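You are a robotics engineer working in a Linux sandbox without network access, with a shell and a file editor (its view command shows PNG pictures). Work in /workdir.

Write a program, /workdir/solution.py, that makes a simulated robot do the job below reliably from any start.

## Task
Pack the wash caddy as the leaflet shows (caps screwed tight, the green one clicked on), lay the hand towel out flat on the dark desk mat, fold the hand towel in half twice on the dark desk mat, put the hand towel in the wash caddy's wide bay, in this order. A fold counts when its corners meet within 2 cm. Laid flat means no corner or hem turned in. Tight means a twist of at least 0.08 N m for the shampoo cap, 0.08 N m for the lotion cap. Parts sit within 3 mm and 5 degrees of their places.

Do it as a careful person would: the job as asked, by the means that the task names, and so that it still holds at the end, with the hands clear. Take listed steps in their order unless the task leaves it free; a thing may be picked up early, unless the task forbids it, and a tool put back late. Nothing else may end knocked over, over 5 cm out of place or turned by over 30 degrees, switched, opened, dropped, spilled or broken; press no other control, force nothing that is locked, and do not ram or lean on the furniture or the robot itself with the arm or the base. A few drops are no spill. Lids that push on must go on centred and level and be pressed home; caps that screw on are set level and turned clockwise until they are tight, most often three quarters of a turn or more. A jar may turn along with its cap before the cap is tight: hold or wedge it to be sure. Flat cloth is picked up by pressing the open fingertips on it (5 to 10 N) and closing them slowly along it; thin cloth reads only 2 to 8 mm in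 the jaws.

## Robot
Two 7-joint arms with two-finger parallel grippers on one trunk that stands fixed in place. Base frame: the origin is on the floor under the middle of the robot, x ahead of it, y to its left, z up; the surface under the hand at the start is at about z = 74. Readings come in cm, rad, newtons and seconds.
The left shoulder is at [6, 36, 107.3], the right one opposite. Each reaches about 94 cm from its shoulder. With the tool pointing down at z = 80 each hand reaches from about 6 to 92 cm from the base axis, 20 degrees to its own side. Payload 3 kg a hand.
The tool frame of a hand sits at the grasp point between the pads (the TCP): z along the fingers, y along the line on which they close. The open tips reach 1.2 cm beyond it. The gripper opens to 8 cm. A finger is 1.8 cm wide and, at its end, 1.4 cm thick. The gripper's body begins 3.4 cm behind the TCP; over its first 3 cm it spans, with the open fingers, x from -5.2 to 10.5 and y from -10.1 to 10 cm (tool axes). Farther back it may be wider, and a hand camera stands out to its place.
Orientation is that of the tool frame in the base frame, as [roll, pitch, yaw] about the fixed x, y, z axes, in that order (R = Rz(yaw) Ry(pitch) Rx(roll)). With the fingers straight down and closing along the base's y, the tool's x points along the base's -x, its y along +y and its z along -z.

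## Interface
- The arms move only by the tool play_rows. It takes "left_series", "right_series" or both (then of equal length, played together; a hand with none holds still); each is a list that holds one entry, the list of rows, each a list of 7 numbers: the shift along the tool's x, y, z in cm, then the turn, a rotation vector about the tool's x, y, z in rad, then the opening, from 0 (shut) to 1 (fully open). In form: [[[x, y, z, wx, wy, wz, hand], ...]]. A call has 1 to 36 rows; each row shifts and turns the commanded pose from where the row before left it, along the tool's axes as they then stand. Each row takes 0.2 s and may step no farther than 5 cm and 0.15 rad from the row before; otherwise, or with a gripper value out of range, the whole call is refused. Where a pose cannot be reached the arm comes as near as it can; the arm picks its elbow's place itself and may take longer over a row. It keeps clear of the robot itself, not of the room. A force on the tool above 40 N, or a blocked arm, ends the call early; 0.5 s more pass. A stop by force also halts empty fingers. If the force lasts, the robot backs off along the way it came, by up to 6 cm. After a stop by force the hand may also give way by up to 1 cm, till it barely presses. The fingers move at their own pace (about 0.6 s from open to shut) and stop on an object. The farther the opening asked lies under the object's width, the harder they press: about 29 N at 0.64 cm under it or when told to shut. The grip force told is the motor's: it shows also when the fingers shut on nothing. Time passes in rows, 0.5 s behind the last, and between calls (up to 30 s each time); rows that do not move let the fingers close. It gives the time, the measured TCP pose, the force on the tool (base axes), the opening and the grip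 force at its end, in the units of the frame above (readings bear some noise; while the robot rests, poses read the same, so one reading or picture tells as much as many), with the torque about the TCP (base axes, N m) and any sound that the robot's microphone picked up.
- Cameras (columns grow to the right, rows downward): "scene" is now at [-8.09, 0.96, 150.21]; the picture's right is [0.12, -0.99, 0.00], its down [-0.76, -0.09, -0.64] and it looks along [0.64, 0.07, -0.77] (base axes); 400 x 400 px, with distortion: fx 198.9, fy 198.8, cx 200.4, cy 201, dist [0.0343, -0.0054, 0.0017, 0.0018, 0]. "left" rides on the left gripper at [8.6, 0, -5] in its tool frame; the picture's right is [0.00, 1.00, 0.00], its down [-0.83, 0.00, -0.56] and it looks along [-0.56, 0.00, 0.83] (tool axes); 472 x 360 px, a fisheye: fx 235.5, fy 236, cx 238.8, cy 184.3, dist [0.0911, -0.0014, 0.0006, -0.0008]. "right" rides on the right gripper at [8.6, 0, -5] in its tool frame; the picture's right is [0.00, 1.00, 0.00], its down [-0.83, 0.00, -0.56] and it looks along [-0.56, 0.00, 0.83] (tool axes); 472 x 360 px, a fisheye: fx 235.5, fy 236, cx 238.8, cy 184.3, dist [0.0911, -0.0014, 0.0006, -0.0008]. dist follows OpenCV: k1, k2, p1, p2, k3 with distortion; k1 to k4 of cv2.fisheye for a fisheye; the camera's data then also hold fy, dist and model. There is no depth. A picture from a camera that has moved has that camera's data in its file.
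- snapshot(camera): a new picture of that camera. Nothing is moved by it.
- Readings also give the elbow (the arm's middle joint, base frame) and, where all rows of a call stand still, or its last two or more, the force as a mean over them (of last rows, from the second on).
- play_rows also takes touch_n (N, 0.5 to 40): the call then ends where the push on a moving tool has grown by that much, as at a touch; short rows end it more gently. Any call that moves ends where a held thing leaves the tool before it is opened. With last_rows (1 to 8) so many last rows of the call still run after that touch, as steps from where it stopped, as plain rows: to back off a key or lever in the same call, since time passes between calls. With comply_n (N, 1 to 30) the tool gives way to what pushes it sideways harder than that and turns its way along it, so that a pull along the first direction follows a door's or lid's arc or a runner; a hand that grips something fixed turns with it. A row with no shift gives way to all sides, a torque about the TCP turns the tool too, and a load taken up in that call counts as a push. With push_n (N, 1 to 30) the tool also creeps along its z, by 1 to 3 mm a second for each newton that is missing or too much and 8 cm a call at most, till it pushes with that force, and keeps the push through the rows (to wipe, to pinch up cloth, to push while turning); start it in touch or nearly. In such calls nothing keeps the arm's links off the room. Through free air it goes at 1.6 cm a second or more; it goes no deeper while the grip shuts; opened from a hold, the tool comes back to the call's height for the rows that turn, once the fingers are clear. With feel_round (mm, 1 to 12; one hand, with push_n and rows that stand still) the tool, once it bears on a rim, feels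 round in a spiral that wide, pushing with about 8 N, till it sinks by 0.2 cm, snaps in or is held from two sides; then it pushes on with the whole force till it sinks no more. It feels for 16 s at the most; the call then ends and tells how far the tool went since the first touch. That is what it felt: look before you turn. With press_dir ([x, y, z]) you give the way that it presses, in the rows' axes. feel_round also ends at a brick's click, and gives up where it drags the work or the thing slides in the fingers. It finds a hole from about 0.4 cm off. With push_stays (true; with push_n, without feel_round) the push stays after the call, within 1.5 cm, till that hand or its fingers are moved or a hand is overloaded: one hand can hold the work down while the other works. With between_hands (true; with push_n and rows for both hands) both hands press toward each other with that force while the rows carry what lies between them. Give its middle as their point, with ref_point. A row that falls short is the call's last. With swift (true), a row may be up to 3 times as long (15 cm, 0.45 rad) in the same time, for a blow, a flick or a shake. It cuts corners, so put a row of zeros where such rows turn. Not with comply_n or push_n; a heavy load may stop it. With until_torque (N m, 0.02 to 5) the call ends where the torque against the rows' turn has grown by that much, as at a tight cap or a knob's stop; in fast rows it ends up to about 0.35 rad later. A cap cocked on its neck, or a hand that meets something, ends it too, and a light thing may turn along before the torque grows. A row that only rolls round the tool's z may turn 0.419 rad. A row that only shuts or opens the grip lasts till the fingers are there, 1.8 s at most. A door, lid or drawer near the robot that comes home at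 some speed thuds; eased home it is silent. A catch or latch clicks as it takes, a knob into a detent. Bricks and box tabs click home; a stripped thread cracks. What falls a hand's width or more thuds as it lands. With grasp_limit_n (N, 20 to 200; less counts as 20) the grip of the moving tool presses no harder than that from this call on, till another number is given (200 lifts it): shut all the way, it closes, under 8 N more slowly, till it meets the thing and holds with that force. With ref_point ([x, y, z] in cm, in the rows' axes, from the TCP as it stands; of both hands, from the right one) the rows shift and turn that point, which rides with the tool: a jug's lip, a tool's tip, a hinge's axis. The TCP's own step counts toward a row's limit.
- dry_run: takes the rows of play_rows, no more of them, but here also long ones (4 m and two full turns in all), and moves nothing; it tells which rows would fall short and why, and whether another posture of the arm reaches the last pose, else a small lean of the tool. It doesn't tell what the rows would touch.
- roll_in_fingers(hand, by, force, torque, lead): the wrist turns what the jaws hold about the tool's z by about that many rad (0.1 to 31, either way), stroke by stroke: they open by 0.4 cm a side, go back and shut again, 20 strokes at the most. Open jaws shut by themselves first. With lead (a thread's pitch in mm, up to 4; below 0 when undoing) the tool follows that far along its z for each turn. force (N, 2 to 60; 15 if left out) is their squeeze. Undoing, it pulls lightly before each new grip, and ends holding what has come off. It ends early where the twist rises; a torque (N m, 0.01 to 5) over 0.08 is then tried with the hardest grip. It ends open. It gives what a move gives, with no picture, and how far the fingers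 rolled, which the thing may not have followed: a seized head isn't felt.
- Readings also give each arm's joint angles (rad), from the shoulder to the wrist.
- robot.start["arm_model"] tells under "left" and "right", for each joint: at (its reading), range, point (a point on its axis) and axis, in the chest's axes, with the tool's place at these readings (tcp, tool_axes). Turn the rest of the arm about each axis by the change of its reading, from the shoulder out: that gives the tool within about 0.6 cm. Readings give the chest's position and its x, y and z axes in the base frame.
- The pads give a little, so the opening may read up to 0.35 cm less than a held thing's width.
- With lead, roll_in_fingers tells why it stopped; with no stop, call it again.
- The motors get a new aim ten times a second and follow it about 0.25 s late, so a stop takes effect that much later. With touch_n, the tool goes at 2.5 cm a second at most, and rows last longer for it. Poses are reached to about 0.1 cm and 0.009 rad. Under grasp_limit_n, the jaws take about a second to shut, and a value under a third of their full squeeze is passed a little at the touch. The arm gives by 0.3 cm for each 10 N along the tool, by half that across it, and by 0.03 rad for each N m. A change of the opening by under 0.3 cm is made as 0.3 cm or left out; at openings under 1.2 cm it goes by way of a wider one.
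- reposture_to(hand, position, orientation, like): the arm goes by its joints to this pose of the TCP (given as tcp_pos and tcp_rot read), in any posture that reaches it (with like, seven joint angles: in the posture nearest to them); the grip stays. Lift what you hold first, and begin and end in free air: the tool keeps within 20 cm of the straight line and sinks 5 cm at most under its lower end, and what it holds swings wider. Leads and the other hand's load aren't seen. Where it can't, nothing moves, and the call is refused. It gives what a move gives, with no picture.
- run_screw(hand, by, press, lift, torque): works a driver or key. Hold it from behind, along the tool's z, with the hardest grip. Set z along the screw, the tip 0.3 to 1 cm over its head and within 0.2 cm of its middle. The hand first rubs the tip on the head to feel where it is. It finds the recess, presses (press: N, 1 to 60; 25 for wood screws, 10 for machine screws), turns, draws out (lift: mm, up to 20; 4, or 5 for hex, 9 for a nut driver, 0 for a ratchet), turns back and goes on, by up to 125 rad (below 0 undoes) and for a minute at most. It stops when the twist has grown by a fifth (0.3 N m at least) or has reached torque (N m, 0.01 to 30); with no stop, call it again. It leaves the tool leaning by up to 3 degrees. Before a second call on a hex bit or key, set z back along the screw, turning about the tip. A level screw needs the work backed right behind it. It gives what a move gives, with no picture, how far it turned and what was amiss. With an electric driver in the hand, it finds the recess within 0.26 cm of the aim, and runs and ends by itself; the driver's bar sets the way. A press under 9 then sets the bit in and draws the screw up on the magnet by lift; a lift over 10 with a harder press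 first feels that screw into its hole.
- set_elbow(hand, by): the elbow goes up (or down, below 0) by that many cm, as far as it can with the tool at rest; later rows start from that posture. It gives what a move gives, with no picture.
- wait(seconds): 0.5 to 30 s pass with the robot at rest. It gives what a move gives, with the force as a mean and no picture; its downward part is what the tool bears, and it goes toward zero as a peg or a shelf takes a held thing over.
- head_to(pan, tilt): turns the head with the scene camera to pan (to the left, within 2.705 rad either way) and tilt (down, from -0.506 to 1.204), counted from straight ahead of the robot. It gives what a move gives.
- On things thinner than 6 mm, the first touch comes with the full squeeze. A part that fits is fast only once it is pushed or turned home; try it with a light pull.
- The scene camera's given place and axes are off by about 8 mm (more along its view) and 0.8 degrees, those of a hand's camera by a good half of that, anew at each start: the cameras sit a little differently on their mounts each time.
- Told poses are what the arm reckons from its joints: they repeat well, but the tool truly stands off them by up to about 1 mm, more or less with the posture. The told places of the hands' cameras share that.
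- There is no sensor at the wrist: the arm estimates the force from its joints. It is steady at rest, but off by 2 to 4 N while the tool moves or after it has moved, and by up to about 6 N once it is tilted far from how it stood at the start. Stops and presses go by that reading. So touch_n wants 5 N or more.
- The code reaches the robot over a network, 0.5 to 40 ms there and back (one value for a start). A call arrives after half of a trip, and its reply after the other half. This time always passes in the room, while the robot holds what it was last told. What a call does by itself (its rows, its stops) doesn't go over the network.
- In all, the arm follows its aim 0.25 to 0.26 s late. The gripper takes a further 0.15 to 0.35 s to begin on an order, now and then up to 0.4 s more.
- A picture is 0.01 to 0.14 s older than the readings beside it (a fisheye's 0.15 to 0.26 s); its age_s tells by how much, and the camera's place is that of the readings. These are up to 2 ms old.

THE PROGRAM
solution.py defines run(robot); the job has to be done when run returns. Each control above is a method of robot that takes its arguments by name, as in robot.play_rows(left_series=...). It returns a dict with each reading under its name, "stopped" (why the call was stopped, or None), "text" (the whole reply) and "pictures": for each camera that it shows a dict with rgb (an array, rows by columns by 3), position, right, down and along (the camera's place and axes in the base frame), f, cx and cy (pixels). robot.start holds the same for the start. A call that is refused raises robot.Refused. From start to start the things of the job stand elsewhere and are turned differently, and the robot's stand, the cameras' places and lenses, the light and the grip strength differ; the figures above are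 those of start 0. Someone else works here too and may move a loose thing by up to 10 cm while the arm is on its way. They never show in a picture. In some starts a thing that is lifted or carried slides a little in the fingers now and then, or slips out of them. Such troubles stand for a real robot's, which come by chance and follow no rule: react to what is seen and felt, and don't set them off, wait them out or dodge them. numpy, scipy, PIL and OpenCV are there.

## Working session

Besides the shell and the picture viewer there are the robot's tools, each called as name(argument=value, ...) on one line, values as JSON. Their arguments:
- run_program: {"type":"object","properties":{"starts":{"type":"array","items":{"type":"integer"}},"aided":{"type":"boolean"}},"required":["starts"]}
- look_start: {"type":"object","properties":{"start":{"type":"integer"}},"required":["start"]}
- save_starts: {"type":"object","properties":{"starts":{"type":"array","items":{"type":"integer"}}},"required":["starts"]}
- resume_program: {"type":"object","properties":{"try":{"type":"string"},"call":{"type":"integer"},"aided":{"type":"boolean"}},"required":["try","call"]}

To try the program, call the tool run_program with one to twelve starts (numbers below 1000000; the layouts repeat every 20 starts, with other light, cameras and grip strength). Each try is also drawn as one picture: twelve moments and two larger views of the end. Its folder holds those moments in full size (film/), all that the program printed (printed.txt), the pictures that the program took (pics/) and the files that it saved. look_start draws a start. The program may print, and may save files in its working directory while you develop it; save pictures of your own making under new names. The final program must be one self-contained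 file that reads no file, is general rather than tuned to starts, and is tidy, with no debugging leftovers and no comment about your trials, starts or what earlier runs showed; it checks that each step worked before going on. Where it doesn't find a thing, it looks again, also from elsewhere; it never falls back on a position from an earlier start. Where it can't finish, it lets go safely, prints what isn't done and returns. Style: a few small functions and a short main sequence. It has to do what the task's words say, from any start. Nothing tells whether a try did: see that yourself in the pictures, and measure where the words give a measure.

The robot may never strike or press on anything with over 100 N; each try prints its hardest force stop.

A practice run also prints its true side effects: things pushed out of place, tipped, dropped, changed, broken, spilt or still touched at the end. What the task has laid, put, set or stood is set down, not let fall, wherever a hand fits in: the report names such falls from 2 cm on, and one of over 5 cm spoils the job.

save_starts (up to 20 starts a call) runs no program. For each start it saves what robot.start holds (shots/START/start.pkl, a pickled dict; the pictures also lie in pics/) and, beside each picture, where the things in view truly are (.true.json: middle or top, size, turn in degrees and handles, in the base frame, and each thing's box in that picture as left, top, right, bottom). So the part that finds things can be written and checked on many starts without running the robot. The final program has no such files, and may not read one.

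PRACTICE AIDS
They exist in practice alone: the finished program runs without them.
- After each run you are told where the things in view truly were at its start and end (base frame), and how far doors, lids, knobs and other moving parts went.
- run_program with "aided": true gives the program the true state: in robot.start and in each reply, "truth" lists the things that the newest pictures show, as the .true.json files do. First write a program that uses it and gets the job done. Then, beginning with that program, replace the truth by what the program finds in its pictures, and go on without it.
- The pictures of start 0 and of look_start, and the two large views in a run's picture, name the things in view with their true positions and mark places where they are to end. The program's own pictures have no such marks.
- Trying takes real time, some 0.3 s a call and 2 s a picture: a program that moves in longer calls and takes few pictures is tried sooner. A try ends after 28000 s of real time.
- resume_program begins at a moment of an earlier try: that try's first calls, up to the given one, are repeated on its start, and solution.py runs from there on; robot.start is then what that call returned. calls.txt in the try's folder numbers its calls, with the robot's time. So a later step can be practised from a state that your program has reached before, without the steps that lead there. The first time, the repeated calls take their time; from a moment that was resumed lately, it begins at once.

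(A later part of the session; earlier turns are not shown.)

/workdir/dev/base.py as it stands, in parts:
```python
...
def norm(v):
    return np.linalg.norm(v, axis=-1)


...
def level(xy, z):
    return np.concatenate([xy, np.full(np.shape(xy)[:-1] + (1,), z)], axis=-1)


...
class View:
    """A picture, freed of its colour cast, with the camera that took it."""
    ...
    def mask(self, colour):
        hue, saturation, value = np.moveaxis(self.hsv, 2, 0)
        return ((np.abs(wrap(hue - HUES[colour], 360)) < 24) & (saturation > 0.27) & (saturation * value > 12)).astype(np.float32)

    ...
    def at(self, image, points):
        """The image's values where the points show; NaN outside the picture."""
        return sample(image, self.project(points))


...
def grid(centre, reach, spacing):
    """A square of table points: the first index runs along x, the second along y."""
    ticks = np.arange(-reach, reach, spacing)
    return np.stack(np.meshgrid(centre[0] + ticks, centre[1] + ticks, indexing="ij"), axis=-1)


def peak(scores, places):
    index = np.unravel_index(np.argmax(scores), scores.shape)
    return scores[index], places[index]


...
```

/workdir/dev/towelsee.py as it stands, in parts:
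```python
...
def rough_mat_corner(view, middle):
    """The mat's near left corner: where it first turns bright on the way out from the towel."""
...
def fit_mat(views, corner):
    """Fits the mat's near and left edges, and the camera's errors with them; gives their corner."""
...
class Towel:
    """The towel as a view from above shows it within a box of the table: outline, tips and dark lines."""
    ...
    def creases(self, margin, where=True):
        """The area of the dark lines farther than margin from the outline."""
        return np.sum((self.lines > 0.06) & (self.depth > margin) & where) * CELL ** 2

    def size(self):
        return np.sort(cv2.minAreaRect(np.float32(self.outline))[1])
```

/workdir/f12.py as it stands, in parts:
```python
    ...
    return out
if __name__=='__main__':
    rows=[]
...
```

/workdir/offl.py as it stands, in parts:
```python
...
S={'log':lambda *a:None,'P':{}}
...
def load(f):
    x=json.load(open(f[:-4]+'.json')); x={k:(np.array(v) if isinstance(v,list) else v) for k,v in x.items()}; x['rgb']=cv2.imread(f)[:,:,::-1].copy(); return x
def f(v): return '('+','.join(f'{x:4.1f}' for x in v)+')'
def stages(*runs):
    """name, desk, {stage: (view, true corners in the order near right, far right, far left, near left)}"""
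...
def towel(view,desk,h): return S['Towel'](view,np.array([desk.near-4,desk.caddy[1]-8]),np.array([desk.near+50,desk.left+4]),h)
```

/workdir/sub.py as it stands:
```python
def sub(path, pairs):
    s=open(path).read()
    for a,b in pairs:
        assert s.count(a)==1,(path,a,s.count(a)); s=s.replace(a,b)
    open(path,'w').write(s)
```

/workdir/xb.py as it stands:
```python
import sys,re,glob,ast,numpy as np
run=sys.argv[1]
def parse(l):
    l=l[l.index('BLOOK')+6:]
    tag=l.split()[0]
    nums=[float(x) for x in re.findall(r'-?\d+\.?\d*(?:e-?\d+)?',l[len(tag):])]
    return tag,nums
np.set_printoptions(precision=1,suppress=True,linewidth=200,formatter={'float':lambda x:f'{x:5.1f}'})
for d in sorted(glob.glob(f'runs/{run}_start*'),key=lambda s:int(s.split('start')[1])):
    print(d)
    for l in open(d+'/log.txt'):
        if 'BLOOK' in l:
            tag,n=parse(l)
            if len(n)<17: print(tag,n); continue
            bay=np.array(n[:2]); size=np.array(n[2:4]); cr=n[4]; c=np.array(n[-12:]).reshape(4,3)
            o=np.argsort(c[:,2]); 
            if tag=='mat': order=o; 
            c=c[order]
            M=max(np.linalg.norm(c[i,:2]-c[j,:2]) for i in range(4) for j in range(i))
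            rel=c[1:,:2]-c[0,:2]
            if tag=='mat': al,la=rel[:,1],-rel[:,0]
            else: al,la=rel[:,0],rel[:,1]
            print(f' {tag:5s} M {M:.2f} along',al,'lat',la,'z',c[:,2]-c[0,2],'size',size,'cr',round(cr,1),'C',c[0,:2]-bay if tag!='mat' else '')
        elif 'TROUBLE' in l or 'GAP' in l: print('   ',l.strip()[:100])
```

```bash
cd /workdir; cat st.py; python3 st.py 049; grep -h -E "MOVE |TROUBLE|FOLDED|FLAT" runs/049_start13/log.txt | cut -c1-200;  grep -h -E "MOVE |TROUBLE|FOLDED|FLAT|PINCH" runs/049_start15/log.txt | cut -c1-200
```

```text
# stage errors from the logs of a run: st.py RUN
import sys,glob,re,numpy as np,ast
np.set_printoptions(precision=1,suppress=True,linewidth=200)
def f(v): return '('+','.join(f'{x:.1f}' for x in v)+')'
for d in sorted(glob.glob(f'/workdir/runs/{sys.argv[1]}_start*'),key=lambda d:int(d.split('start')[1])):
    try: L=open(d+'/log.txt').read().split('\n')
    except: continue
    stage=0; out=[]; moves=[]; flat=None; base=None
    for l in L:
        if l.startswith('MOVE '):
            k=l[5:]; moves.append({'fold':'F','bay':'B'}.get(k,k[0])); stage=stage if k in ('fold','bay') else 0
        if l.startswith(('TROUBLE','GIVE')): moves.append('['+l[8:48]+']')
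        if l.startswith('REL'): stage=int(l[3])
        if l.startswith('TOP'):
            m=re.search(r'(\[\[[-\d., \[\]]*\]\]) ([\d.]+)$',l)
            if not m: continue
            C=np.array(ast.literal_eval(m.group(1)))
            if stage==0: flat=C; continue
            c=flat[:,:2]-flat[:,:2].mean(0); o=np.argsort(np.arctan2(c[:,1],c[:,0])) # near right, far right, far left, near left
            F=flat[o][:,:2]; C=C[o]; al=(F[2]-F[1])/np.linalg.norm(F[2]-F[1]); aw=np.array([al[1],-al[0]]); R=np.array([aw,al])
            if stage==1:
                out.append('flat'+f(np.linalg.norm(np.roll(F,-1,0)-F,axis=1))+f' sk{(F[0]+F[3]-F[1]-F[2])@al/2:.1f} F1 R'+f(np.r_[R@(C[0]-C[1])[:2],C[0,2]-74])+' L'+f(np.r_[R@(C[3]-C[2])[:2],C[3,2]-74]))
            else:
                if stage==3:
                    R=np.array([[0,-1],[1,0]])*(1 if C[1,0]<float(re.search(r'caddy=array\(\[ *([\d.]+)',' '.join(L)).group(1)) else -1)
                mx=max(np.linalg.norm(a[:2]-b[:2]) for a in C for b in C); m3=max(np.linalg.norm(a-b) for a in C for b in C)
                out.append(f'F{stage} '+''.join(n+f(R@(C[i]-C[1])[:2]) for n,i in (('C',0),('B',3),('A',2)))+f' z{C[:,2].max()-C[:,2].min():.1f} M{mx:.1f}')
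    print(d.split('_')[-1][5:],''.join(moves),' | '.join(out))
0 hdhhFFB flat(26.8,41.5,27.4,41.7) sk-0.1 F1 R(-0.0,-0.1,1.8) L(-0.3,-0.7,1.9) | F2 C(0.2,-0.2)B(0.6,-0.4)A(1.0,0.7) z1.9 M1.3
1 hdhhFFB flat(27.4,41.3,27.3,41.8) sk0.6 F1 R(-0.2,-0.2,1.8) L(0.1,-1.1,2.5) | F2 C(-0.2,-0.2)B(0.8,-0.1)A(0.6,0.3) z1.5 M1.0
2 hdhhFFB flat(27.5,41.4,27.3,41.8) sk0.1 F1 R(-0.1,-0.5,1.6) L(0.1,-1.3,2.1) | F2 C(-0.1,-0.5)B(0.3,-0.4)A(0.5,-0.1) z1.8 M0.7
4 hdhhFFB flat(27.2,40.8,27.7,41.8) sk0.4 F1 R(-0.2,-0.7,1.6) L(0.6,-1.4,2.2) | F2 C(-0.3,-0.8)B(0.7,-0.4)A(0.2,-0.5) z2.4 M1.1
8 hdhhFFB flat(27.1,41.2,27.5,41.2) sk0.6 F1 R(-0.2,-0.3,1.7) L(0.2,-1.0,2.4) | F2 C(-0.2,-0.4)B(0.8,-0.5)A(0.6,-0.1) z1.7 M1.0
12 hdhhFFB flat(27.4,41.5,27.6,41.4) sk-0.0 F1 R(0.1,-0.2,1.8) L(0.1,-0.9,1.8) | F2 C(0.3,-0.2)B(0.3,-0.6)A(0.7,-0.0) z1.6 M0.7
13 hdhhhFFhhdhhFF[the towel is folded but not in the bay] flat(27.2,41.4,27.5,41.6) sk-0.1 F1 R(-0.2,-0.2,2.1) L(-0.1,-1.1,2.4) | F2 C(-0.1,-0.1)B(-3.9,0.2)A(-0.0,0.4) z1.3 M3.9 | flat(27.6,41.4,27.0,41.3) sk0.6 F1 R(-0.0,0.1,2.0) L(0.2,-0.9,2.3)
14 hdhhFFB flat(27.4,40.7,26.8,41.7) sk-0.1 F1 R(0.6,-0.0,1.7) L(-0.4,-0.3,2.2) | F2 C(0.8,-0.2)B(1.1,-0.5)A(1.3,0.4) z1.6 M1.4
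15 hdhhFFB flat(27.3,41.2,27.7,41.7) sk0.2 F1 R(-1.4,-0.5,1.4) L(0.0,-1.9,2.2) | F2 C(-1.6,-0.5)B(0.6,0.4)A(0.7,0.1) z1.5 M2.4
17 hdfhdhhFFB flat(27.6,41.5,27.2,41.5) sk0.4 F1 R(-0.0,-0.2,1.6) L(0.4,-1.4,2.2) | F2 C(-0.0,-0.3)B(0.6,-0.5)A(0.3,-0.3) z1.7 M0.8
18 hdfhFFB flat(27.5,41.3,27.5,41.5) sk0.6 F1 R(-0.3,-0.3,1.6) L(-0.0,-1.2,2.3) | F2 C(-0.3,-0.4)B(0.8,-0.0)A(0.7,0.1) z1.8 M1.2
19 hdhhhFFB flat(27.7,41.3,27.3,41.6) sk0.4 F1 R(-0.9,-0.1,2.1) L(0.3,-1.8,2.2) | F2 C(-0.7,-0.2)B(0.3,-0.0)A(-0.1,-0.4) z1.8 M1.0
MOVE hang
MOVE diagonal
MOVE hem
MOVE hem
MOVE hem
FLAT? [27.78, 42.02, 27.9, 42.11] 1.03 [np.True_, np.True_, np.True_, np.True_] 0.0
MOVE fold
FLAT? [27.78, 42.02, 27.9, 42.11] 1.03 [np.True_, np.True_, np.True_, np.True_] 0.0
FOLDED? [14.44, 43.03] 0.51 0.0
MOVE fold
FOLDED? [15.18, 22.6] 0.28 0.0
MOVE hang
MOVE hang
MOVE diagonal
MOVE hem
MOVE hem
FLAT? [27.97, 41.96, 27.8, 41.57] 1.03 [np.True_, np.True_, np.True_, np.True_] 0.0
MOVE fold
FLAT? [27.97, 41.96, 27.8, 41.57] 1.03 [np.True_, np.True_, np.True_, np.True_] 0.0
FOLDED? [14.37, 42.87] 0.51 0.0
MOVE fold
MOVE hang
PINCH [0.35]
MOVE diagonal
PINCH [0.32, 0.45]
MOVE hem
PINCH [0.61, 0.42]
MOVE hem
PINCH [0.61, 0.48]
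FLAT? [27.79, 41.65, 27.81, 42.13] 1.02 [np.True_, np.True_, np.True_, np.True_] 0.0
MOVE fold
FLAT? [27.79, 41.65, 27.81, 42.13] 1.02 [np.True_, np.True_, np.True_, np.True_] 0.0
PINCH [0.61, 0.54]
FOLDED? [14.52, 42.97] 0.51 0.88
MOVE fold
PINCH [0.67]
FOLDED? [14.9, 21.65] 0.27 0.0
MOVE bay
PINCH [1.79]
PINCH [2.37]
PINCH [2.56]
PINCH [2.59]
```

```bash
cd /workdir; cat dev/towelsee.py; cat offl.py; cat dev/dbg.py; cat f16.py
```

```text
# ---------------------------------------------------------------- finding the mat and the towel

LONG, SHORT = 41.7, 27.5  # the towel's sides
CELL = 0.2  # the spacing of a view from above

Tip = namedtuple("Tip", "point inward angle square")  # square: a clean corner of the cloth


def towel_middle(view):
    places = grid((60, 10), 60, 1.0)
    cloth = share_seen([view], [view.mask("orange")], places, [TABLE + 2])
    lit = np.nan_to_num(view.at(view.hsv[..., 2], level(places, TABLE + 2)))
    score, middle = peak(gaussian_filter(cloth * lit, 5), places)
    return middle if score > 0.2 * np.median(view.hsv[..., 2]) else None


def rough_mat_corner(view, middle):
    """The mat's near left corner: where it first turns bright on the way out from the towel."""
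    steps, across = np.arange(0, 55, 0.25), np.arange(-14, 14, 1.0)
    corner = []
    for way in np.array([(-1, 0), (0, 1)]):
        points = level(middle + steps[:, None, None] * way + across[:, None] * left_of(way), TABLE)
        light = np.median(np.nan_to_num(view.at(view.rgb[..., 2], points)), axis=1)
        rise = light[6:] - light[:-6]
        if rise.max() < 0.3 * np.median(light[:60]):
            raise Trouble("cannot see the edge of the mat")
        corner.append(middle + steps[3 + np.argmax(rise)] * way)
    return np.array([corner[0][0], corner[1][1]])


def fit_mat(views, corner):
    """Fits the mat's near and left edges, and the camera's errors with them; gives their corner."""
    edge = np.array([(0, -y, 0) for y in range(2, 60)] + [(x, 0, 0) for x in range(2, 38)], float)
    outward = np.where(edge[:, :1] > 0, (0, 1, 0), (-1, 0, 0))
    start = values = np.r_[views[0].mount, pose(corner, TABLE)]

    def misfit(values):
        return np.concatenate([np.sum((view.project(placed(points, values[8:]), values[:8]) - edges) * normals, axis=1)
                               for view, points, normals, edges in marks])

    for width in (20, 12, 6, 3):
        marks = []
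        for view in views:
            here, out, along = (view.project(placed(edge + 0.1 * way, values[8:])) for way in (0, outward, np.cross(outward, (0, 0, 1))))
            normals = left_of(unit(along - here))
            normals *= np.sign(np.sum(normals * (out - here), axis=1))[:, None]
            edges, found = colour_edges(view, "dark", here, normals, width)
            marks.append((view, edge[found], normals[found], edges[found]))
        values = robust_fit(misfit, values, start, np.r_[MOUNT_SLACK, pose((2, 2), 0, 0.05)], width / 6)
        views[0].mount[:] = values[:8]
    return values[8:10]


class Towel:
    """The towel as a view from above shows it within a box of the table: outline, tips and dark lines."""

    def __init__(self, view, low, high, height=TABLE + 0.3):
        self.places = places = grid((low + high) / 2, np.max(high - low) / 2, CELL)
        self.origin = places[0, 0]
        orange, hue, light = (np.nan_to_num(view.at(image, level(places, height)))
                              for image in (view.contrast("orange"), view.mask("orange"), view.rgb[..., 0]))
        inside = (hue > 0.5) & np.all((places > low) & (places < high), axis=-1)
        if inside.sum() * CELL ** 2 < 60:
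            raise Trouble("cannot see the towel")
        cloth = np.uint8(inside & (orange > 0.4 * np.median(orange[inside])))
        contour = max(cv2.findContours(cloth, cv2.RETR_EXTERNAL, cv2.CHAIN_APPROX_NONE)[0], key=cv2.contourArea)
        cloth = cv2.fillPoly(np.zeros_like(cloth), [contour], 1)
        self.depth = cv2.distanceTransform(cloth, cv2.DIST_L2, 5) * CELL - cv2.distanceTransform(1 - cloth, cv2.DIST_L2, 5) * CELL
        self.spread = cloth.sum() * CELL ** 2 / (LONG * SHORT)
        self.middle = places[cloth > 0].mean(axis=0)
        light = gaussian_filter(light, 0.8)
        self.lines = (1 - light / np.maximum(cv2.morphologyEx(light, cv2.MORPH_CLOSE, np.ones((9, 9))), 1)) * (self.depth > 0.7)
        self.outline = self.even(self.origin + gaussian_filter(contour[:, 0, ::-1] * CELL, (1, 0), mode="wrap"))
        self.tips = list(self.find_tips())

    @staticmethod
    def even(ring):
        """The ring, anticlockwise and in steps of one cell."""
        ring = ring if cv2.contourArea(np.float32(ring), oriented=True) > 0 else ring[::-1]
        run = np.r_[0, np.cumsum(norm(np.diff(ring, axis=0)))]
        return np.transpose([np.interp(np.arange(0, run[-1], CELL), run, axis) for axis in ring.T])

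    def find_tips(self, reach=20):
        ring = self.outline
        back, ahead = unit(np.roll(ring, reach, axis=0) - ring), unit(np.roll(ring, -reach, axis=0) - ring)
        angles = (heading(back.T) - heading(ahead.T)) % (2 * np.pi)
        for i in np.flatnonzero((angles == minimum_filter1d(angles, 2 * reach, mode="wrap")) & (angles < 2.3)):
            (a, b), (c, d) = (ring.take(i + side * np.array([9, 30]), axis=0, mode="wrap") for side in (-1, 1))
            square = abs(unit(b - a) @ unit(d - c)) < 0.3
            apex = a + (b - a) * (left_of(d - c) @ (c - a)) / (left_of(d - c) @ (b - a)) if square else ring[i]
            square = square and norm(apex - ring[i]) < 0.9
            yield Tip(apex if square else ring[i], unit(back[i] + ahead[i]), angles[i], square)

    def at(self, image, points):
        return np.nan_to_num(sample(image, (points - self.origin)[..., ::-1] / CELL), nan=-1)

    def edge_between(self, a, b):
        """The share of the way from a to b along which an edge of the cloth shows, outlined or as a dark line."""
        points = np.linspace(a, b, 80)[6:-6, None] + np.arange(-1.4, 1.5, CELL)[:, None] * left_of(unit(b - a))
        line = uniform_filter(self.at(self.lines, points), (5, 1)).max(axis=1) > 0.035
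        depth = self.at(self.depth, points)
        return np.mean(line | ((depth.min(axis=1) < 0) & (depth.max(axis=1) > 0)))

    def creases(self, margin, where=True):
        """The area of the dark lines farther than margin from the outline."""
        return np.sum((self.lines > 0.06) & (self.depth > margin) & where) * CELL ** 2

    def size(self):
        return np.sort(cv2.minAreaRect(np.float32(self.outline))[1])
# offline access to the towel views of a run
import sys,re,glob,json,ast,cv2,numpy as np
S={'log':lambda *a:None,'P':{}}
for m in 'base kitsee kitdo towelsee toweldo'.split(): exec(compile(open(f'/workdir/dev/{m}.py').read(),m,'exec'),S)
def load(f):
    x=json.load(open(f[:-4]+'.json')); x={k:(np.array(v) if isinstance(v,list) else v) for k,v in x.items()}; x['rgb']=cv2.imread(f)[:,:,::-1].copy(); return x
def f(v): return '('+','.join(f'{x:4.1f}' for x in v)+')'
def stages(*runs):
    """name, desk, {stage: (view, true corners in the order near right, far right, far left, near left)}"""
    for run in runs:
      for d in sorted(glob.glob(f'/workdir/runs/{run}_start*'),key=lambda d:int(d.split('start')[1])):
        L=open(d+'/log.txt').read().split('\n'); pics=[f for f in sorted(glob.glob(d+'/pics/*.png')) if '/000_' not in f]; k=-1; out={}; st=None; n=0
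        for l in L:
            if ' snap ' in l: k+=1
            if l.startswith('DESK'): v=[float(x) for x in re.findall(r'-?\d+\.\d*',l)]; desk=S['Desk'](v[0],v[1],np.array(v[2:4])); mount=np.array(v[4:])
            if l.startswith('TOP'):
                m=re.search(r'(\[\[[-\d., \[\]]*\]\]) ([\d.]+)$',l)
                if not m: continue
                last=(pics[k],np.array(ast.literal_eval(m.group(1))))
                if st and st not in out: out[st]=last
                st=None
            if l.startswith('G1'): c=last[1][:,:2]-last[1][:,:2].mean(0); o=np.argsort(np.arctan2(c[:,1],c[:,0])); out={0:last}
            if l.startswith('REL'): st=int(l[3])
            if l.startswith('CLOOK') and '[[' in l: n+=1; out[f'c{n}']=(pics[k],np.array(ast.literal_eval(l[l.index('[['):])))
        if out: yield d.split('/')[-1].replace('_start','/'),desk,{s:(S['View'](load(p),mount),C[o]) for s,(p,C) in out.items()}
def towel(view,desk,h): return S['Towel'](view,np.array([desk.near-4,desk.caddy[1]-8]),np.array([desk.near+50,desk.left+4]),h)


import time as _time, json as _json
_LOG = []
def log(*a):
    s = ' '.join(str(np.round(x, 2).tolist()) if isinstance(x, (np.ndarray, float, np.floating)) else str(x) for x in a)
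    with open('log.txt', 'a') as f: f.write(s + '\n')
_LAY = LAYOUTS
def layout(robot):
    return int(np.argmin([np.abs(np.array(l) - robot.start['left_tcp_pos']).sum() for l in _LAY]))
class Spy:
    def __init__(s, r): s._r = r; s.start = r.start; s.Refused = r.Refused; s.n = 0; s.t0 = _time.time(); s.truth = {t['name']: t for t in r.start.get('truth', [])}
    def __getattr__(s, name):
        def f(**kw):
            r = getattr(s._r, name)(**kw); s.n += 1
            if name == "snapshot":
                s.truth.update({t['name']: t for t in r.get('truth', [])}); log(f'  #{s.n} snap', kw['camera']); return r
            hs = [h for h in ('left', 'right') if h + '_series' in kw or kw.get('hand') == h]
            o = {k: (np.round(v, 2).tolist() if not isinstance(v, str) else v) for k, v in kw.items() if not k.endswith('series') and k != 'hand'}
            if 't' not in r: log(f'  #{s.n}', name, r['text']); return r
            known = tuple(['t:', 'left_', 'right_', 'chest', 'head', 'left joints', 'right joints'])
            extra = [l for l in r['text'].split('\n') if not l.startswith(known)]
            log(f'  #{s.n} t={r["t"]} r={_time.time()-s.t0:.0f}', '' if name == 'play_rows' else name, o or '', *[f'{h[0]}:p{r[h+"_tcp_pos"]} F{r[h+"_ft_force"]} g{r[h+"_finger_gap"]} q{np.round(r[h+"_joint angles"],1).tolist()}' for h in hs], *[e[:300] for e in extra])
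            return r
        return f
NAMES={('bottle','pink'):'shampoo bottle',('bottle','green'):'mist bottle',('bottle','blue'):'lotion bottle',('cap','pink'):'shampoo cap',('cap','green'):'mist cap',('cap','blue'):'lotion cap'}
def spy_kit(hand, kit):
    T = hand.rig.robot.truth; out = {}
    for k, v in kit.items():
        n = 'wash caddy' if k == 'caddy' else NAMES[k]
        t = np.zeros(2) if n not in T else np.array(T[n]['centre'][:2]) + ([0, -9.75] if k == 'caddy' else 0)
        out[k if k == 'caddy' else k[0][0] + k[1][0]] = np.r_[v[:2] - t, v[2:3 if k[0] == 'cap' else 4]].round(2).tolist()
    log('KIT', out, hand.mount.round(3).tolist())
def spy(hand, what, thing, p):
    T = hand.rig.robot.truth
    if T:
        hand.rig.robot.snapshot(camera=hand.name); log('SPY', what, thing, p, T[NAMES[thing]]['centre'], T[NAMES['bottle', thing[1]]]['centre'])
def draw(v,T,c,r=34,px=0.25):
    g=grid(c,r,px); im=np.stack([np.nan_to_num(v.at(v.rgb[...,k],level(g,74.3))) for k in (2,1,0)],-1); im=np.uint8(np.clip(im[::-1,::-1],0,255)).copy()
    P=lambda p:(int(len(g)-1-(p[1]-g[0,0,1])/px),int(len(g)-1-(p[0]-g[0,0,0])/px))
    if T is None: return im
    im[T.at(T.lines,g)[::-1,::-1]>0.06]=(255,0,0)
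    for t in T.tips: cv2.circle(im,P(t.point),4,(0,255,0) if t.square else (0,0,255),1); cv2.line(im,P(t.point),P(t.point+3*t.inward),(255,255,255),1)
    for a,b in combinations(T.tips,2):
        d=norm(a.point-b.point)
        if 34<d<44.5 and T.edge_between(a.point,b.point)>0.45: cv2.putText(im,f'{d:.0f}/{T.edge_between(a.point,b.point):.2f}',P((a.point+b.point)/2+[0,8]),0,.4,(255,255,0),1)
    cv2.putText(im,f'{T.spread:.2f} {T.size().round(1)} c{T.creases(1.0):.1f} {T.creases(2.2):.1f}',(4,len(g)-6),0,.45,(255,255,255),1)
    return im
_NT = [0]
def spy_towel(rig, view, towel, desk):
    _NT[0] += 1
    c = desk.caddy + [0, 30.5] if towel.middle[1] > desk.caddy[1] else towel.middle
    cv2.imwrite(f'top{_NT[0]:02d}.png', draw(view, towel, c))
    t = rig.robot.truth.get('hand towel', {})
    log('LEAF', rig.robot.truth.get('wash caddy leaflet', {}).get('centre'), rig.robot.truth.get('wash caddy', {}).get('centre'))
    log('TOP', _NT[0], round(towel.spread, 2), [(x.point.round(1).tolist(), int(x.square)) for x in towel.tips], t.get('own_corners'), t.get('lies_open'))
def spy_cloth(tag, *hands):
    for h in hands:
        if h.rig.robot.truth: h.rig.robot.snapshot(camera=h.name)
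    log(tag, [h.pose.round(2).tolist() for h in hands], hands[0].rig.robot.truth.get('hand towel', {}).get('own_corners'))

def bay_looks(hand, bay):
    if not hand.rig.robot.truth: return
    for yaw, lean, dz in ((-1.2, 0.59, 14), (0.5, 0.1, 12)):
        p = pose((0, 0), 0, yaw, lean * toward(yaw))
        p[:3] = np.r_[bay - [10.5, 7.5], TABLE + 2] - tool_axes(p) @ (np.array([8.6, 0, -5]) + (dz + 9) * np.array([-0.56, 0, 0.83]))
        p[2] = max(p[2], TABLE + 17)
        with suppress(Trouble):
            hand.look(*route(hand, p, 0), opening=8)
            log('CLOOK', 'bay', hand.rig.robot.truth.get('hand towel', {}).get('own_corners'))
# crops (folded once, folded twice, in the bay) of a clean run
import sys,glob,cv2,numpy as np
from offl import *
globals().update({k:v for k,v in S.items() if not k.startswith('__')})
rows=[]
for st in sys.argv[2:]:
    fs=sorted(glob.glob(f'runs/{sys.argv[1]}_start{st}/pics/*left.png'))[-3:]; row=[]
    for k,fn in enumerate(fs):
        v=View(load(fn)); g=grid((55,10),50,.5); m=np.nan_to_num(v.at(v.mask('orange'),level(g,75)))
        lit=np.nan_to_num(v.at(v.hsv[...,2],level(g,75))); mid=peak(gaussian_filter(m*lit,10),g)[1]
        mid=g[(m>.5)&(norm(g-mid)<(25 if k==0 else 15))].mean(0)
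        g=grid(mid,23 if k==0 else 14,.1*(23/14 if k==0 else 1)*.8)
        im=np.stack([np.nan_to_num(v.at(v.rgb[...,c],level(g,(74.7,75.2,76)[k]))) for c in (2,1,0)],-1)[:350,:350]
        im=np.uint8(np.clip(im[::-1,::-1]*200/np.percentile(im[...,2],90),0,255)).copy(); cv2.putText(im,st,(4,16),0,.6,(255,255,0),1); row.append(im)
    rows.append(np.vstack(row))
cv2.imwrite('v/a.png',np.hstack(rows))
```

```bash
cd /workdir; ls runs/048_start160/pics | grep png | grep -v right | tr '\n' ' '; cat runs/048_start160/printed.txt; ls runs/048_start160; tail -5 runs/048_start160/calls.txt | cut -c1-200; cat dev/base.py
```

```text
000_left.png 000_scene.png 001_scene.png 171_scene.png 173_left.png 175_left.png 177_left.png 179_left.png 181_left.png 183_left.png 187_left.png 199_left.png 219_left.png 238_left.png 257_left.png 273_left.png 284_left.png 308_left.png trying again: ('cap', 'pink') has moved
calls.txt
film
film.png
pics
printed.txt
solution.py
266 702.4 s snapshot
267 703.6 s play_rows
268 704.5 s play_rows
269 705.6 s play_rows
270 706.4 s play_rows
"""Packs the wash caddy, then spreads the hand towel, folds it twice and lays it in the wide bay.

Lengths are in cm, in the base frame. A pose is [x, y, z, yaw, lean x, lean y]: the fingers point
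down, the hand camera looks along yaw, and the wrist leans that many rad along x and y.
"""
from collections import namedtuple
from contextlib import contextmanager, suppress
from functools import partial
from itertools import combinations, product

import cv2
import numpy as np
from scipy.ndimage import gaussian_filter, map_coordinates, minimum_filter1d, uniform_filter
from scipy.spatial.transform import Rotation

TABLE = 74.0
TIP = 1.2  # the fingertips reach this far beyond the TCP
FINGERS_DOWN = np.diag([-1.0, 1.0, -1.0])


class Trouble(Exception):
    """A step did not go as planned."""


# ---------------------------------------------------------------- geometry

def turn(vector):
    return Rotation.from_rotvec(vector).as_matrix()


def norm(v):
    return np.linalg.norm(v, axis=-1)


def unit(v):
    return v / (np.linalg.norm(v, axis=-1, keepdims=True) + 1e-9)


def heading(v):
    return np.arctan2(v[1], v[0])


def toward(angle):
    return np.array([np.cos(angle), np.sin(angle)])


def left_of(v):
    return np.stack([-v[..., 1], v[..., 0]], axis=-1)


def wrap(angle, period=2 * np.pi):
    return (angle + period / 2) % period - period / 2


def level(xy, z):
    return np.concatenate([xy, np.full(np.shape(xy)[:-1] + (1,), z)], axis=-1)


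def pose(xy, z, yaw=0.0, lean=(0.0, 0.0)):
    return np.array([xy[0], xy[1], z, yaw, lean[0], lean[1]], float)


def shifted(p, xy=(0.0, 0.0), z=0.0):
    return p + pose(xy, z)


def attitude(p):
    return turn([-p[5], p[4], 0]) @ turn([0, 0, p[3]])


def tool_axes(p):
    return attitude(p) @ FINGERS_DOWN


# ---------------------------------------------------------------- motion

class Hand:
    def __init__(self, rig, name):
        self.rig, self.name = rig, name
        self.opening = min(self.gap, 8.0)
        self.mount = np.zeros(8)  # its camera's errors: shift and turn on the mount, and the arm's sag
        model = rig.robot.start["arm_model"][name]
        self.shoulder = np.add(rig.state["chest position"], model["point"][0])
        self.yaw_range = np.sort(np.multiply(model["range"][6], -np.dot(model["axis"][6], model["tool_axes"][2])))

    @property
    def gap(self):
        return self.rig.state[f"{self.name}_finger_gap"]

    @property
    def holds(self):
        return self.opening == 0 and self.gap > 0.1

    @property
    def pose(self):
        position = self.rig.state[f"{self.name}_tcp_pos"]
        axes = Rotation.from_euler("xyz", self.rig.state[f"{self.name}_tcp_rot"]).as_matrix()
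        lean = -unit(axes[:2, 2]) * np.arccos(np.clip(-axes[2, 2], -1, 1))
        yaw = heading(-(turn([lean[1], -lean[0], 0]) @ axes)[:, 0])
        middle = np.mean(self.yaws(position))
        return pose(position, position[2], middle + wrap(yaw - middle), lean)

    def yaws(self, xy):
        """The least and the greatest yaw that the wrist allows over xy."""
        return heading(xy[:2] - self.shoulder[:2]) + self.yaw_range + [0.25, -0.25]

    def reaches(self, p):
        along = tool_axes(p)[:, 2]
        flange = p[:3] - 21.0 * along - self.shoulder
        wrist = np.hypot(flange @ along, norm(np.cross(flange, along)) - 8.8)
        low, high = self.yaws(p)
        return 22.3 < wrist < 70.3 and low <= p[3] <= high

    def eased(self, p):
        """Pose p, turned and leant just enough to be within reach."""
        p = pose(p, p[2], np.clip(p[3], *self.yaws(p)), p[4:])
        outward = unit(p[:2] - self.shoulder[:2])
        tries = (p + pose((0, 0), 0, 0, by * outward) for by in sorted(np.linspace(-0.6, 0.6, 25), key=abs))
        return next((q for q in tries if self.reaches(q)), p)

    def go(self, *poses, **options):
        self.rig.go({self: poses or [self.pose]}, **options)

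    def touch(self, p, force=6):
        """Goes to pose p until it touches something; gives the height it came to."""
        self.go(p, step=0.5, touch_n=force)
        return self.pose[2]

    def press(self, force, rows, **options):
        """Pushes straight down; gives the height it came to."""
        self.go(rest=rows, push_n=force, press_dir=(-tool_axes(self.pose)[2]).tolist(), **options)
        return self.pose[2]

    def grip(self, opening):
        self.go(opening=opening, rest=2)

    def withdraw(self, height):
        """Opens and goes straight up to at least that height."""
        self.grip(max(self.opening, 5.5))
        self.go(self.eased(shifted(self.pose, z=max(height - self.pose[2], 0))), step=3)

    def unwind(self):
        """Brings the elbow back over the shoulder if the upper arm has twisted; for use in free air."""
        for radius, height in ((57, 36), (60, 32), (55, 28)):
            if abs(self.rig.state[f"{self.name}_joint angles"][2]) < 0.9:
                return
            way = unit(self.pose[:2] - self.shoulder[:2])
            with suppress(Trouble):
                self.rig.call("reposture_to", hand=self.name, position=[*(self.shoulder[:2] + radius * way).tolist(), TABLE + height],
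                              orientation=[np.pi, 0.0, np.pi], like=[float(heading(way)), 0.3, 0.0, 1.8, 0.0, 1.1, 0.0])

    def look(self, *poses, **options):
        self.go(*poses, rest=2, **options)
        return View(self.rig.picture(self.name), self.mount)


class Rig:
    def __init__(self, robot):
        self.robot, self.state, self.snaps = robot, robot.start, 0
        self.left, self.right = Hand(self, "left"), Hand(self, "right")

    def call(self, control, **arguments):
        try:
            self.state = getattr(self.robot, control)(**arguments)
        except self.robot.Refused as refusal:
            raise Trouble(f"{control} was refused: {refusal}") from None
        self.snaps += "heard: snap" in self.state["text"]
        return self.state

    def picture(self, camera):
        return self.robot.snapshot(camera=camera)["pictures"][camera]

    def go(self, ways, opening=None, step=4.0, rest=0, **options):
        """Takes the hands through their poses together. opening is one width, or one for each pose."""
        marks = np.array([[hand.pose, *way] for hand, way in ways.items()])
        legs = np.diff(marks, axis=1)
        counts = np.maximum(norm(legs[..., :3]) / step, norm(legs[..., 3:]) / 0.13).max(axis=0)
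        counts = np.ceil(np.maximum(counts, 1)).astype(int)
        series = {}
        for hand, mark in zip(ways, marks):
            path = [mark[0], *np.vstack([np.linspace(a, b, n + 1)[1:] for a, b, n in zip(mark, mark[1:], counts)])]
            widths = list(np.repeat(np.broadcast_to(hand.opening if opening is None else opening, len(counts)), counts))
            hand.opening = widths[-1]
            path, widths = path + path[-1:] * rest, widths + widths[-1:] * rest
            series[f"{hand.name}_series"] = [row(a, b, width) for a, b, width in zip(path, path[1:], widths)]
        for first in range(0, counts.sum() + rest, 36):
            reply = self.call("play_rows", **{name: [rows[first:first + 36]] for name, rows in series.items()}, **options)
            if reply["stopped"] and ("touch_n" in options or "feel_round" in options):
                return
            if reply["stopped"] or "out of reach" in reply["text"]:
                raise Trouble(reply["stopped"] or "a pose was out of reach")


def row(a, b, opening):
    axes = tool_axes(a)
    twist = Rotation.from_matrix(axes.T @ tool_axes(b)).as_rotvec()
    return [*(axes.T @ (b[:3] - a[:3])).tolist(), *twist.tolist(), float(opening) / 8]


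# ---------------------------------------------------------------- pictures

HUES = {"pink": 342, "green": 125, "blue": 210, "orange": 27}
MOUNT_SLACK = np.repeat([0.5, 0.008, 0.004], [3, 3, 2])
CONTRASTS = {"pink": (1, -1, 0), "green": (-0.5, 1, -0.5), "blue": (-0.5, -0.5, 1), "orange": (1, 0, -1), "dark": (-0.3, -0.3, -0.3)}


class View:
    """A picture, freed of its colour cast, with the camera that took it."""

    def __init__(self, picture, mount=np.zeros(8)):
        self.camera, self.mount = picture, mount
        self.axes = Rotation.from_matrix(np.transpose([picture[k] for k in ("right", "down", "along")])).as_matrix()
        rgb = picture["rgb"].astype(np.float32) + 1
        tint = (rgb / rgb.mean(axis=2, keepdims=True)).reshape(-1, 3)
        greyish = np.ptp(tint, axis=1) < max(0.4, np.percentile(np.ptp(tint, axis=1), 20))
        self.rgb = rgb / np.median(tint[greyish], axis=0)
        self.hsv = cv2.cvtColor(cv2.GaussianBlur(self.rgb, (0, 0), 0.8), cv2.COLOR_RGB2HSV)

    def rays(self, points, mount=None):
        mount = self.mount if mount is None else mount
        return ((points - self.camera["position"]) @ (turn([*mount[6:], 0]) @ self.axes) - mount[:3]) @ turn(mount[3:6])

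    def project(self, points, mount=None):
        rays, camera = self.rays(points, mount), self.camera
        angle = np.arctan2(norm(rays[..., :2]), rays[..., 2])[..., None]
        if camera["model"] == "fisheye":
            spread, terms = angle, camera["dist"]
        else:
            spread, terms = np.tan(np.minimum(angle, 1.1)), camera["dist"][:2]
        spread = spread * np.polyval([*terms[::-1], 1], spread ** 2)
        return unit(rays[..., :2]) * spread * [camera["f"], camera["fy"]] + [camera["cx"], camera["cy"]]

    def mask(self, colour):
        hue, saturation, value = np.moveaxis(self.hsv, 2, 0)
        return ((np.abs(wrap(hue - HUES[colour], 360)) < 24) & (saturation > 0.27) & (saturation * value > 12)).astype(np.float32)

    def contrast(self, colour):
        return cv2.GaussianBlur(self.rgb @ np.float32(CONTRASTS[colour]), (0, 0), 0.7)

    def at(self, image, points):
        """The image's values where the points show; NaN outside the picture."""
        return sample(image, self.project(points))


def sample(image, pixels):
    return map_coordinates(image, [pixels[..., 1], pixels[..., 0]], order=1, cval=np.nan)


def grid(centre, reach, spacing):
    """A square of table points: the first index runs along x, the second along y."""
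    ticks = np.arange(-reach, reach, spacing)
    return np.stack(np.meshgrid(centre[0] + ticks, centre[1] + ticks, indexing="ij"), axis=-1)


def peak(scores, places):
    index = np.unravel_index(np.argmax(scores), scores.shape)
    return scores[index], places[index]


def colour_edges(view, colour, starts, normals, width):
    """Where the colour ends, searched from these pixels along their normals."""
    steps = np.arange(-width - 1, width + 1.1, 0.25)
    profiles = sample(view.contrast(colour), starts[:, None] + steps[:, None] * normals[:, None])
    falls = np.nan_to_num(profiles[:, :-8] - profiles[:, 8:])
    best = falls.argmax(axis=1)[:, None]
    weights = np.maximum(falls - 0.7 * falls.max(axis=1, keepdims=True), 0) * (np.abs(np.arange(falls.shape[1]) - best) <= 5)
    offsets = weights @ steps[4:-4] / (weights.sum(axis=1) + 1e-9)
    found = (falls.max(axis=1) > 7) & (np.abs(steps[4:-4][best[:, 0]]) < width)
    return starts + offsets[:, None] * normals, found


def robust_fit(misfit, values, expected, slack, scale):
    """Least squares that discounts misfits beyond scale and holds the values to expected +- slack."""
    free = np.flatnonzero(slack)
    nudges = np.diag(slack)[free]
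    errors = misfit(values)
    slopes = np.transpose([(misfit(values + 1e-3 * nudge) - errors) / 1e-3 for nudge in nudges])
    steps = np.zeros(len(free))
    for _ in range(12):
        weighted = slopes.T / (1 + ((errors + slopes @ steps) / scale) ** 2)
        steps = -np.linalg.solve(weighted @ slopes + np.eye(len(free)), weighted @ errors + (values - expected)[free] / slack[free])
    return values + steps @ nudges
```

```bash
cd /workdir; cat > cb.py <<'EOF'
# bay measures of clean runs
import sys,glob,numpy as np
from offl import *
globals().update({k:v for k,v in S.items() if not k.startswith('__')})
def prep(d):
    fs=[x for x in sorted(glob.glob(d+'/pics/*left.png'),key=lambda s:int(s.split('/')[-1].split('_')[0])) if '/000_' not in x]
    mount=np.zeros(8); vs=[View(load(x),mount) for x in fs[:6]]
    g=grid((55,30),40,1.); v=vs[0]; m=np.nan_to_num(v.at(v.mask('orange'),level(g,76))); lit=np.nan_to_num(v.at(v.hsv[...,2],level(g,75))); mid=peak(gaussian_filter(m*lit,5),g)[1]
    c=fit_mat(vs,rough_mat_corner(v,mid)); return fs,mount,c
if __name__=='__main__':
  for run in sys.argv[1:]:
    for d in sorted(glob.glob(f'runs/{run}_start*')):
        try:
            fs,mount,c=prep(d); bay=c+[17.8,-75+4.6]
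            T=Towel(View(load(fs[-1]),mount),bay-18,bay+18,76)
            o=(T.places-T.middle)[...,0]<-2.5
            T2=Towel(View(load(fs[-2]),mount),c+[-4,-60],c+[50,4],75.2); T1=Towel(View(load(fs[-3]),mount),c+[-4,-60],c+[50,4],74.75)
            print(d[5:],len(fs),'bay',f(T.size()),f([T.creases(2.2),T.creases(2.2,o),T.creases(0.9)]),f(T.middle-bay),'| F2',f(T2.size()),f([T2.creases(2.2),T2.creases(.9)]),'| F1',f(T1.size()),f([T1.creases(2.2),T1.creases(.9)]))
        except Exception as e: print(d,repr(e))
EOF
python3 cb.py 029 039 048
```

```text
029_start100 18 bay (14.4,21.1) ( 0.0, 0.0, 0.0) (-0.2,-0.1) | F2 (15.2,21.6) ( 0.0, 0.0) | F1 (14.3,42.9) ( 0.0, 0.5)
029_start101 14 bay (14.5,20.9) ( 0.0, 0.0, 0.0) (-0.7, 0.2) | F2 (14.6,21.7) ( 0.0, 0.0) | F1 (14.5,43.0) ( 0.0, 0.0)
029_start102 14 bay (14.8,21.0) ( 1.0, 0.0, 1.2) (-0.4, 0.0) | F2 (14.6,21.5) ( 0.0, 0.0) | F1 (14.4,42.8) ( 0.0, 0.0)
029_start103 17 bay (15.2,20.9) ( 1.7, 0.0, 2.1) (-1.2, 0.0) | F2 (15.0,21.5) ( 0.0, 0.0) | F1 (14.2,43.0) ( 0.0, 1.0)
029_start104 14 bay (14.6,21.1) ( 0.0, 0.0, 0.0) (-1.0,-0.5) | F2 (14.8,21.2) ( 0.0, 0.0) | F1 (14.1,43.0) ( 0.0, 0.0)
029_start105 14 bay (14.3,20.9) ( 0.0, 0.0, 0.0) (-0.5,-0.2) | F2 (15.1,21.6) ( 0.0, 0.1) | F1 (14.3,42.9) ( 0.0, 0.0)
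029_start106 14 bay (14.2,21.2) ( 0.0, 0.0, 0.0) (-1.0,-0.2) | F2 (14.8,22.0) ( 0.0, 0.0) | F1 (14.3,42.8) ( 0.0, 0.0)
029_start107 14 bay (14.3,21.1) ( 0.0, 0.0, 0.0) (-0.9, 0.7) | F2 (14.5,22.0) ( 0.0, 0.0) | F1 (14.6,43.0) ( 0.0, 0.0)
029_start108 15 bay (14.3,21.0) ( 0.0, 0.0, 0.0) (-1.1, 0.3) | F2 (14.9,21.9) ( 0.0, 0.0) | F1 (14.4,42.7) ( 0.0, 0.0)
029_start109 14 bay (14.1,20.8) ( 0.7, 0.0, 0.7) (-0.3, 0.6) | F2 (15.1,21.3) ( 0.0, 0.0) | F1 (14.3,43.0) ( 0.0, 0.2)
029_start110 15 bay (14.7,21.0) ( 0.0, 0.0, 0.9) (-1.4,-1.0) | F2 (15.0,21.9) ( 0.0, 0.0) | F1 (14.6,42.4) ( 0.0, 0.0)
029_start119 24 bay (15.8,21.0) ( 0.6, 0.0, 1.9) (-0.7,-0.8) | F2 (15.3,21.5) ( 1.5, 6.2) | F1 (14.5,43.0) ( 0.0, 0.0)
039_start140 26 bay (14.3,21.2) ( 0.0, 0.0, 0.0) (-0.7,-0.0) | F2 (14.6,22.0) ( 0.0, 0.0) | F1 (14.4,43.1) ( 0.0, 0.0)
039_start141 17 bay (15.0,21.3) ( 0.0, 0.0, 0.0) (-0.8, 0.1) | F2 (14.6,21.8) ( 0.0, 0.0) | F1 (14.1,43.1) ( 0.0, 0.1)
runs/039_start142 IndexError('list index out of range')
039_start143 14 bay (14.5,20.9) ( 3.3, 0.0, 3.3) (-1.8,-0.1) | F2 (14.9,22.0) ( 0.0, 0.0) | F1 (14.0,42.6) ( 0.0, 2.0)
039_start145 16 bay (14.6,21.0) ( 0.0, 0.0, 0.0) (-0.8,-0.0) | F2 (14.8,22.0) ( 0.0, 0.0) | F1 (14.0,43.0) ( 0.0, 0.7)
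039_start146 15 bay (14.3,20.8) ( 0.0, 0.0, 0.2) (-0.1,-0.0) | F2 (15.2,22.2) ( 0.0, 0.7) | F1 (15.2,22.2) ( 0.0, 0.2)
039_start147 14 bay (14.2,20.7) ( 0.0, 0.0, 0.0) (-0.9, 0.4) | F2 (14.9,22.0) ( 0.0, 0.0) | F1 (14.4,42.8) ( 0.0, 0.0)
039_start149 14 bay (14.6,20.6) ( 0.0, 0.0, 0.1) (-1.8,-0.2) | F2 (14.5,22.1) ( 0.0, 0.6) | F1 (14.6,43.1) ( 0.0, 1.0)
runs/039_start152 IndexError('list index out of range')
039_start154 15 bay (14.4,21.0) ( 0.0, 0.0, 0.4) (-1.5,-0.8) | F2 (14.9,22.0) ( 0.1, 3.8) | F1 (14.2,41.9) ( 0.0, 0.0)
039_start158 14 bay (14.2,21.3) ( 0.0, 0.0, 0.0) (-0.9,-0.4) | F2 (15.1,22.0) ( 0.0, 0.0) | F1 (14.1,42.6) ( 0.0, 0.2)
039_start159 14 bay (15.4,20.7) ( 5.3, 0.0, 6.6) (-0.7,-0.7) | F2 (14.8,21.8) ( 0.0, 0.0) | F1 (14.0,43.0) ( 0.0, 0.0)
048_start160 14 bay (15.1,20.4) ( 7.2, 0.0, 8.5) (-2.0,-0.1) | F2 (14.9,21.9) ( 0.0, 0.2) | F1 (14.2,42.7) ( 0.0, 0.3)
048_start161 14 bay (14.2,21.4) ( 0.0, 0.0, 0.0) (-0.6, 0.2) | F2 (14.5,22.2) ( 0.0, 0.0) | F1 (14.4,43.0) ( 0.0, 0.0)
048_start162 14 bay (14.4,21.2) ( 0.0, 0.0, 0.0) (-0.9, 0.2) | F2 (15.0,22.0) ( 0.0, 0.0) | F1 (14.2,42.6) ( 0.0, 1.0)
048_start166 14 bay (14.2,21.4) ( 0.0, 0.0, 0.0) (-1.0,-0.1) | F2 (15.0,22.0) ( 0.0, 0.0) | F1 (14.2,42.6) ( 0.0, 0.0)
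048_start172 16 bay (16.2,20.6) ( 9.4, 0.0,14.5) (-2.6,-0.7) | F2 (15.1,22.3) ( 0.0, 0.0) | F1 (14.3,42.9) ( 0.0, 0.0)
048_start173 15 bay (14.6,21.2) ( 0.0, 0.0, 1.6) (-0.7,-1.4) | F2 (14.4,22.1) ( 2.0, 6.0) | F1 (14.5,42.1) ( 0.0, 0.0)
048_start174 15 bay (14.4,21.2) ( 0.0, 0.0, 0.0) (-1.0,-0.5) | F2 (14.8,22.0) ( 0.0, 0.0) | F1 (14.1,42.6) ( 0.0, 1.0)
048_start175 14 bay (14.5,21.2) ( 0.4, 0.0, 0.4) ( 0.7, 0.0) | F2 (14.8,21.4) ( 0.0, 0.0) | F1 (14.2,43.0) ( 0.0, 0.0)
048_start176 14 bay (14.2,21.2) ( 0.0, 0.0, 0.0) (-0.8, 0.4) | F2 (14.5,22.1) ( 0.0, 0.0) | F1 (14.4,42.8) ( 0.0, 0.0)
048_start177 14 bay (14.9,21.5) ( 0.0, 0.0, 0.5) (-1.0,-0.1) | F2 (14.8,21.9) ( 0.0, 0.0) | F1 (14.1,43.1) ( 0.0, 0.0)
048_start178 15 bay (14.2,20.8) ( 1.4, 0.0, 1.4) (-1.3,-0.4) | F2 (14.6,21.7) ( 0.0, 0.0) | F1 (14.2,41.7) ( 0.0, 0.0)
048_start179 14 bay (15.2,20.6) ( 5.1, 0.0, 8.1) (-1.2,-0.3) | F2 (14.7,22.4) ( 0.0, 0.0) | F1 (14.4,42.9) ( 0.0, 0.0)
```

```bash
cd /workdir; cat > ms.py <<'EOF'
import sys
from offl import *
globals().update({k:v for k,v in S.items() if not k.startswith('__')})
rows={1:[],2:[],3:[]}
for name,desk,st in stages(*sys.argv[1:]):
    for s in (1,2,3):
        if s not in st: continue
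        v,C=st[s]
        try:
            if s<3: T=towel(v,desk,74.3+.45*s)
            else: b=desk.caddy+[0,-9.9]; T=Towel(v,b-18,b+18,76)
        except Exception as e: continue
        if s==1: M=max(norm((C[0]-C[1])[:2]),norm((C[3]-C[2])[:2])); ex=f((C[0]-C[1])[:2])+f((C[3]-C[2])[:2])
        else: M=max(norm((a-b)[:2]) for a in C for b in C); ex=''.join(f((C[i]-C[1])[:2]) for i in (0,3,2))
        rows[s].append((M,f'{name:8s} M{M:.1f} size{f(T.size())} cr{f([T.creases(x) for x in (.7,1.0,1.4,2.2)])} {ex}'))
for s in rows:
    print('stage',s)
    for M,r in sorted(rows[s]): print(r)
EOF
python3 ms.py 028 030 038 049 > /tmp/ms.txt; awk '/stage 2/{p=1} p' /tmp/ms.txt | cut -c1-130
```

```text
Traceback (most recent call last):
  File "/workdir/ms.py", line 5, in <module>
    for name,desk,st in stages(*sys.argv[1:]):
                        ~~~~~~^^^^^^^^^^^^^^^
  File "/workdir/offl.py", line 24, in stages
    if l.startswith('CLOOK') and '[[' in l: n+=1; out[f'c{n}']=(pics[k],np.array(ast.literal_eval(l[l.index('[['):])))
                                                                ~~~~^^^
IndexError: list index out of range
```

```bash
cd /workdir; sed -i "/CLOOK/d" offl.py; python3 ms.py 028 030 038 049 > /tmp/ms.txt; awk '/stage 2/{p=1} p' /tmp/ms.txt | cut -c1-130
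```

```text
Traceback (most recent call last):
  File "/workdir/ms.py", line 5, in <module>
    for name,desk,st in stages(*sys.argv[1:]):
                        ~~~~~~^^^^^^^^^^^^^^^
  File "/workdir/offl.py", line 19, in stages
    last=(pics[k],np.array(ast.literal_eval(m.group(1))))
          ~~~~^^^
IndexError: list index out of range
```

```bash
cd /workdir; for d in runs/028_start* runs/030_start* runs/038_start* runs/049_start*; do echo $d $(ls $d/pics/*.png | grep -v /000_ | wc -l) $(grep -c ' snap ' $d/log.txt); done | head -60; ls runs/049_start0/pics | head -20
```

```text
runs/028_start80 70 71
runs/028_start81 82 82
runs/028_start82 99 100
runs/028_start83 96 96
runs/028_start84 68 68
runs/028_start86 76 77
runs/028_start87 69 69
runs/028_start88 69 69
runs/028_start89 72 72
runs/028_start93 97 98
runs/028_start98 69 69
runs/028_start99 115 115
runs/030_start40 33 33
runs/030_start46 33 33
runs/030_start49 29 29
runs/030_start51 34 34
runs/030_start53 34 34
runs/030_start57 29 29
runs/038_start111 67 67
runs/038_start112 67 67
runs/038_start113 71 71
runs/038_start114 68 68
runs/038_start115 75 76
runs/038_start116 67 68
runs/038_start117 67 67
runs/038_start118 94 94
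runs/038_start120 68 69
runs/038_start121 69 70
runs/038_start126 67 67
runs/038_start139 124 124
runs/049_start0 41 41
runs/049_start1 41 41
runs/049_start12 41 41
runs/049_start13 40 40
runs/049_start14 41 41
runs/049_start15 41 41
runs/049_start17 44 44
runs/049_start18 41 41
runs/049_start19 42 42
runs/049_start2 41 41
runs/049_start4 41 41
runs/049_start8 41 41
000_left.json
000_left.png
000_right.json
000_right.png
000_scene.json
000_scene.png
001_scene.json
001_scene.png
003_right.json
003_right.png
006_right.json
006_right.png
008_right.json
008_right.png
011_right.json
011_right.png
013_right.json
013_right.png
016_right.json
016_right.png
```

```bash
cd /workdir; grep ' snap ' runs/028_start80/log.txt | tail -3; ls runs/028_start80/pics | tail -6; python3 - <<'EOF'
from sub import sub
sub('offl.py',[("if ' snap ' in l: k+=1","if ' snap ' in l: k=int(l.split()[0][1:])"),("last=(pics[k],","last=(f'{d}/pics/{k:03d}_left.png',")])
EOF
python3 ms.py 028 030 038 049 > /tmp/ms.txt; awk '/stage 2/{p=1} p' /tmp/ms.txt | cut -c1-130
```

```text
  #291 snap left
  #295 snap left
  #298 snap left
330_left.json
330_left.png
334_left.json
334_left.png
338_left.json
338_left.pngTraceback (most recent call last):
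  File "/workdir/ms.py", line 5, in <module>
    for name,desk,st in stages(*sys.argv[1:]):
                        ~~~~~~^^^^^^^^^^^^^^^
  File "/workdir/offl.py", line 24, in stages
    if out: yield d.split('/')[-1].replace('_start','/'),desk,{s:(S['View'](load(p),mount),C[o]) for s,(p,C) in out.items()}
                                                                            ~~~~^^^
  File "/workdir/offl.py", line 6, in load
    x=json.load(open(f[:-4]+'.json')); x={k:(np.array(v) if isinstance(v,list) else v) for k,v in x.items()}; x['rgb']=cv2.imread(f)[:,:,::-1].copy(); return x
                ~~~~^^^^^^^^^^^^^^^^
FileNotFoundError: [Errno 2] No such file or directory: '/workdir/runs/028_start80/pics/239_left.json'
```

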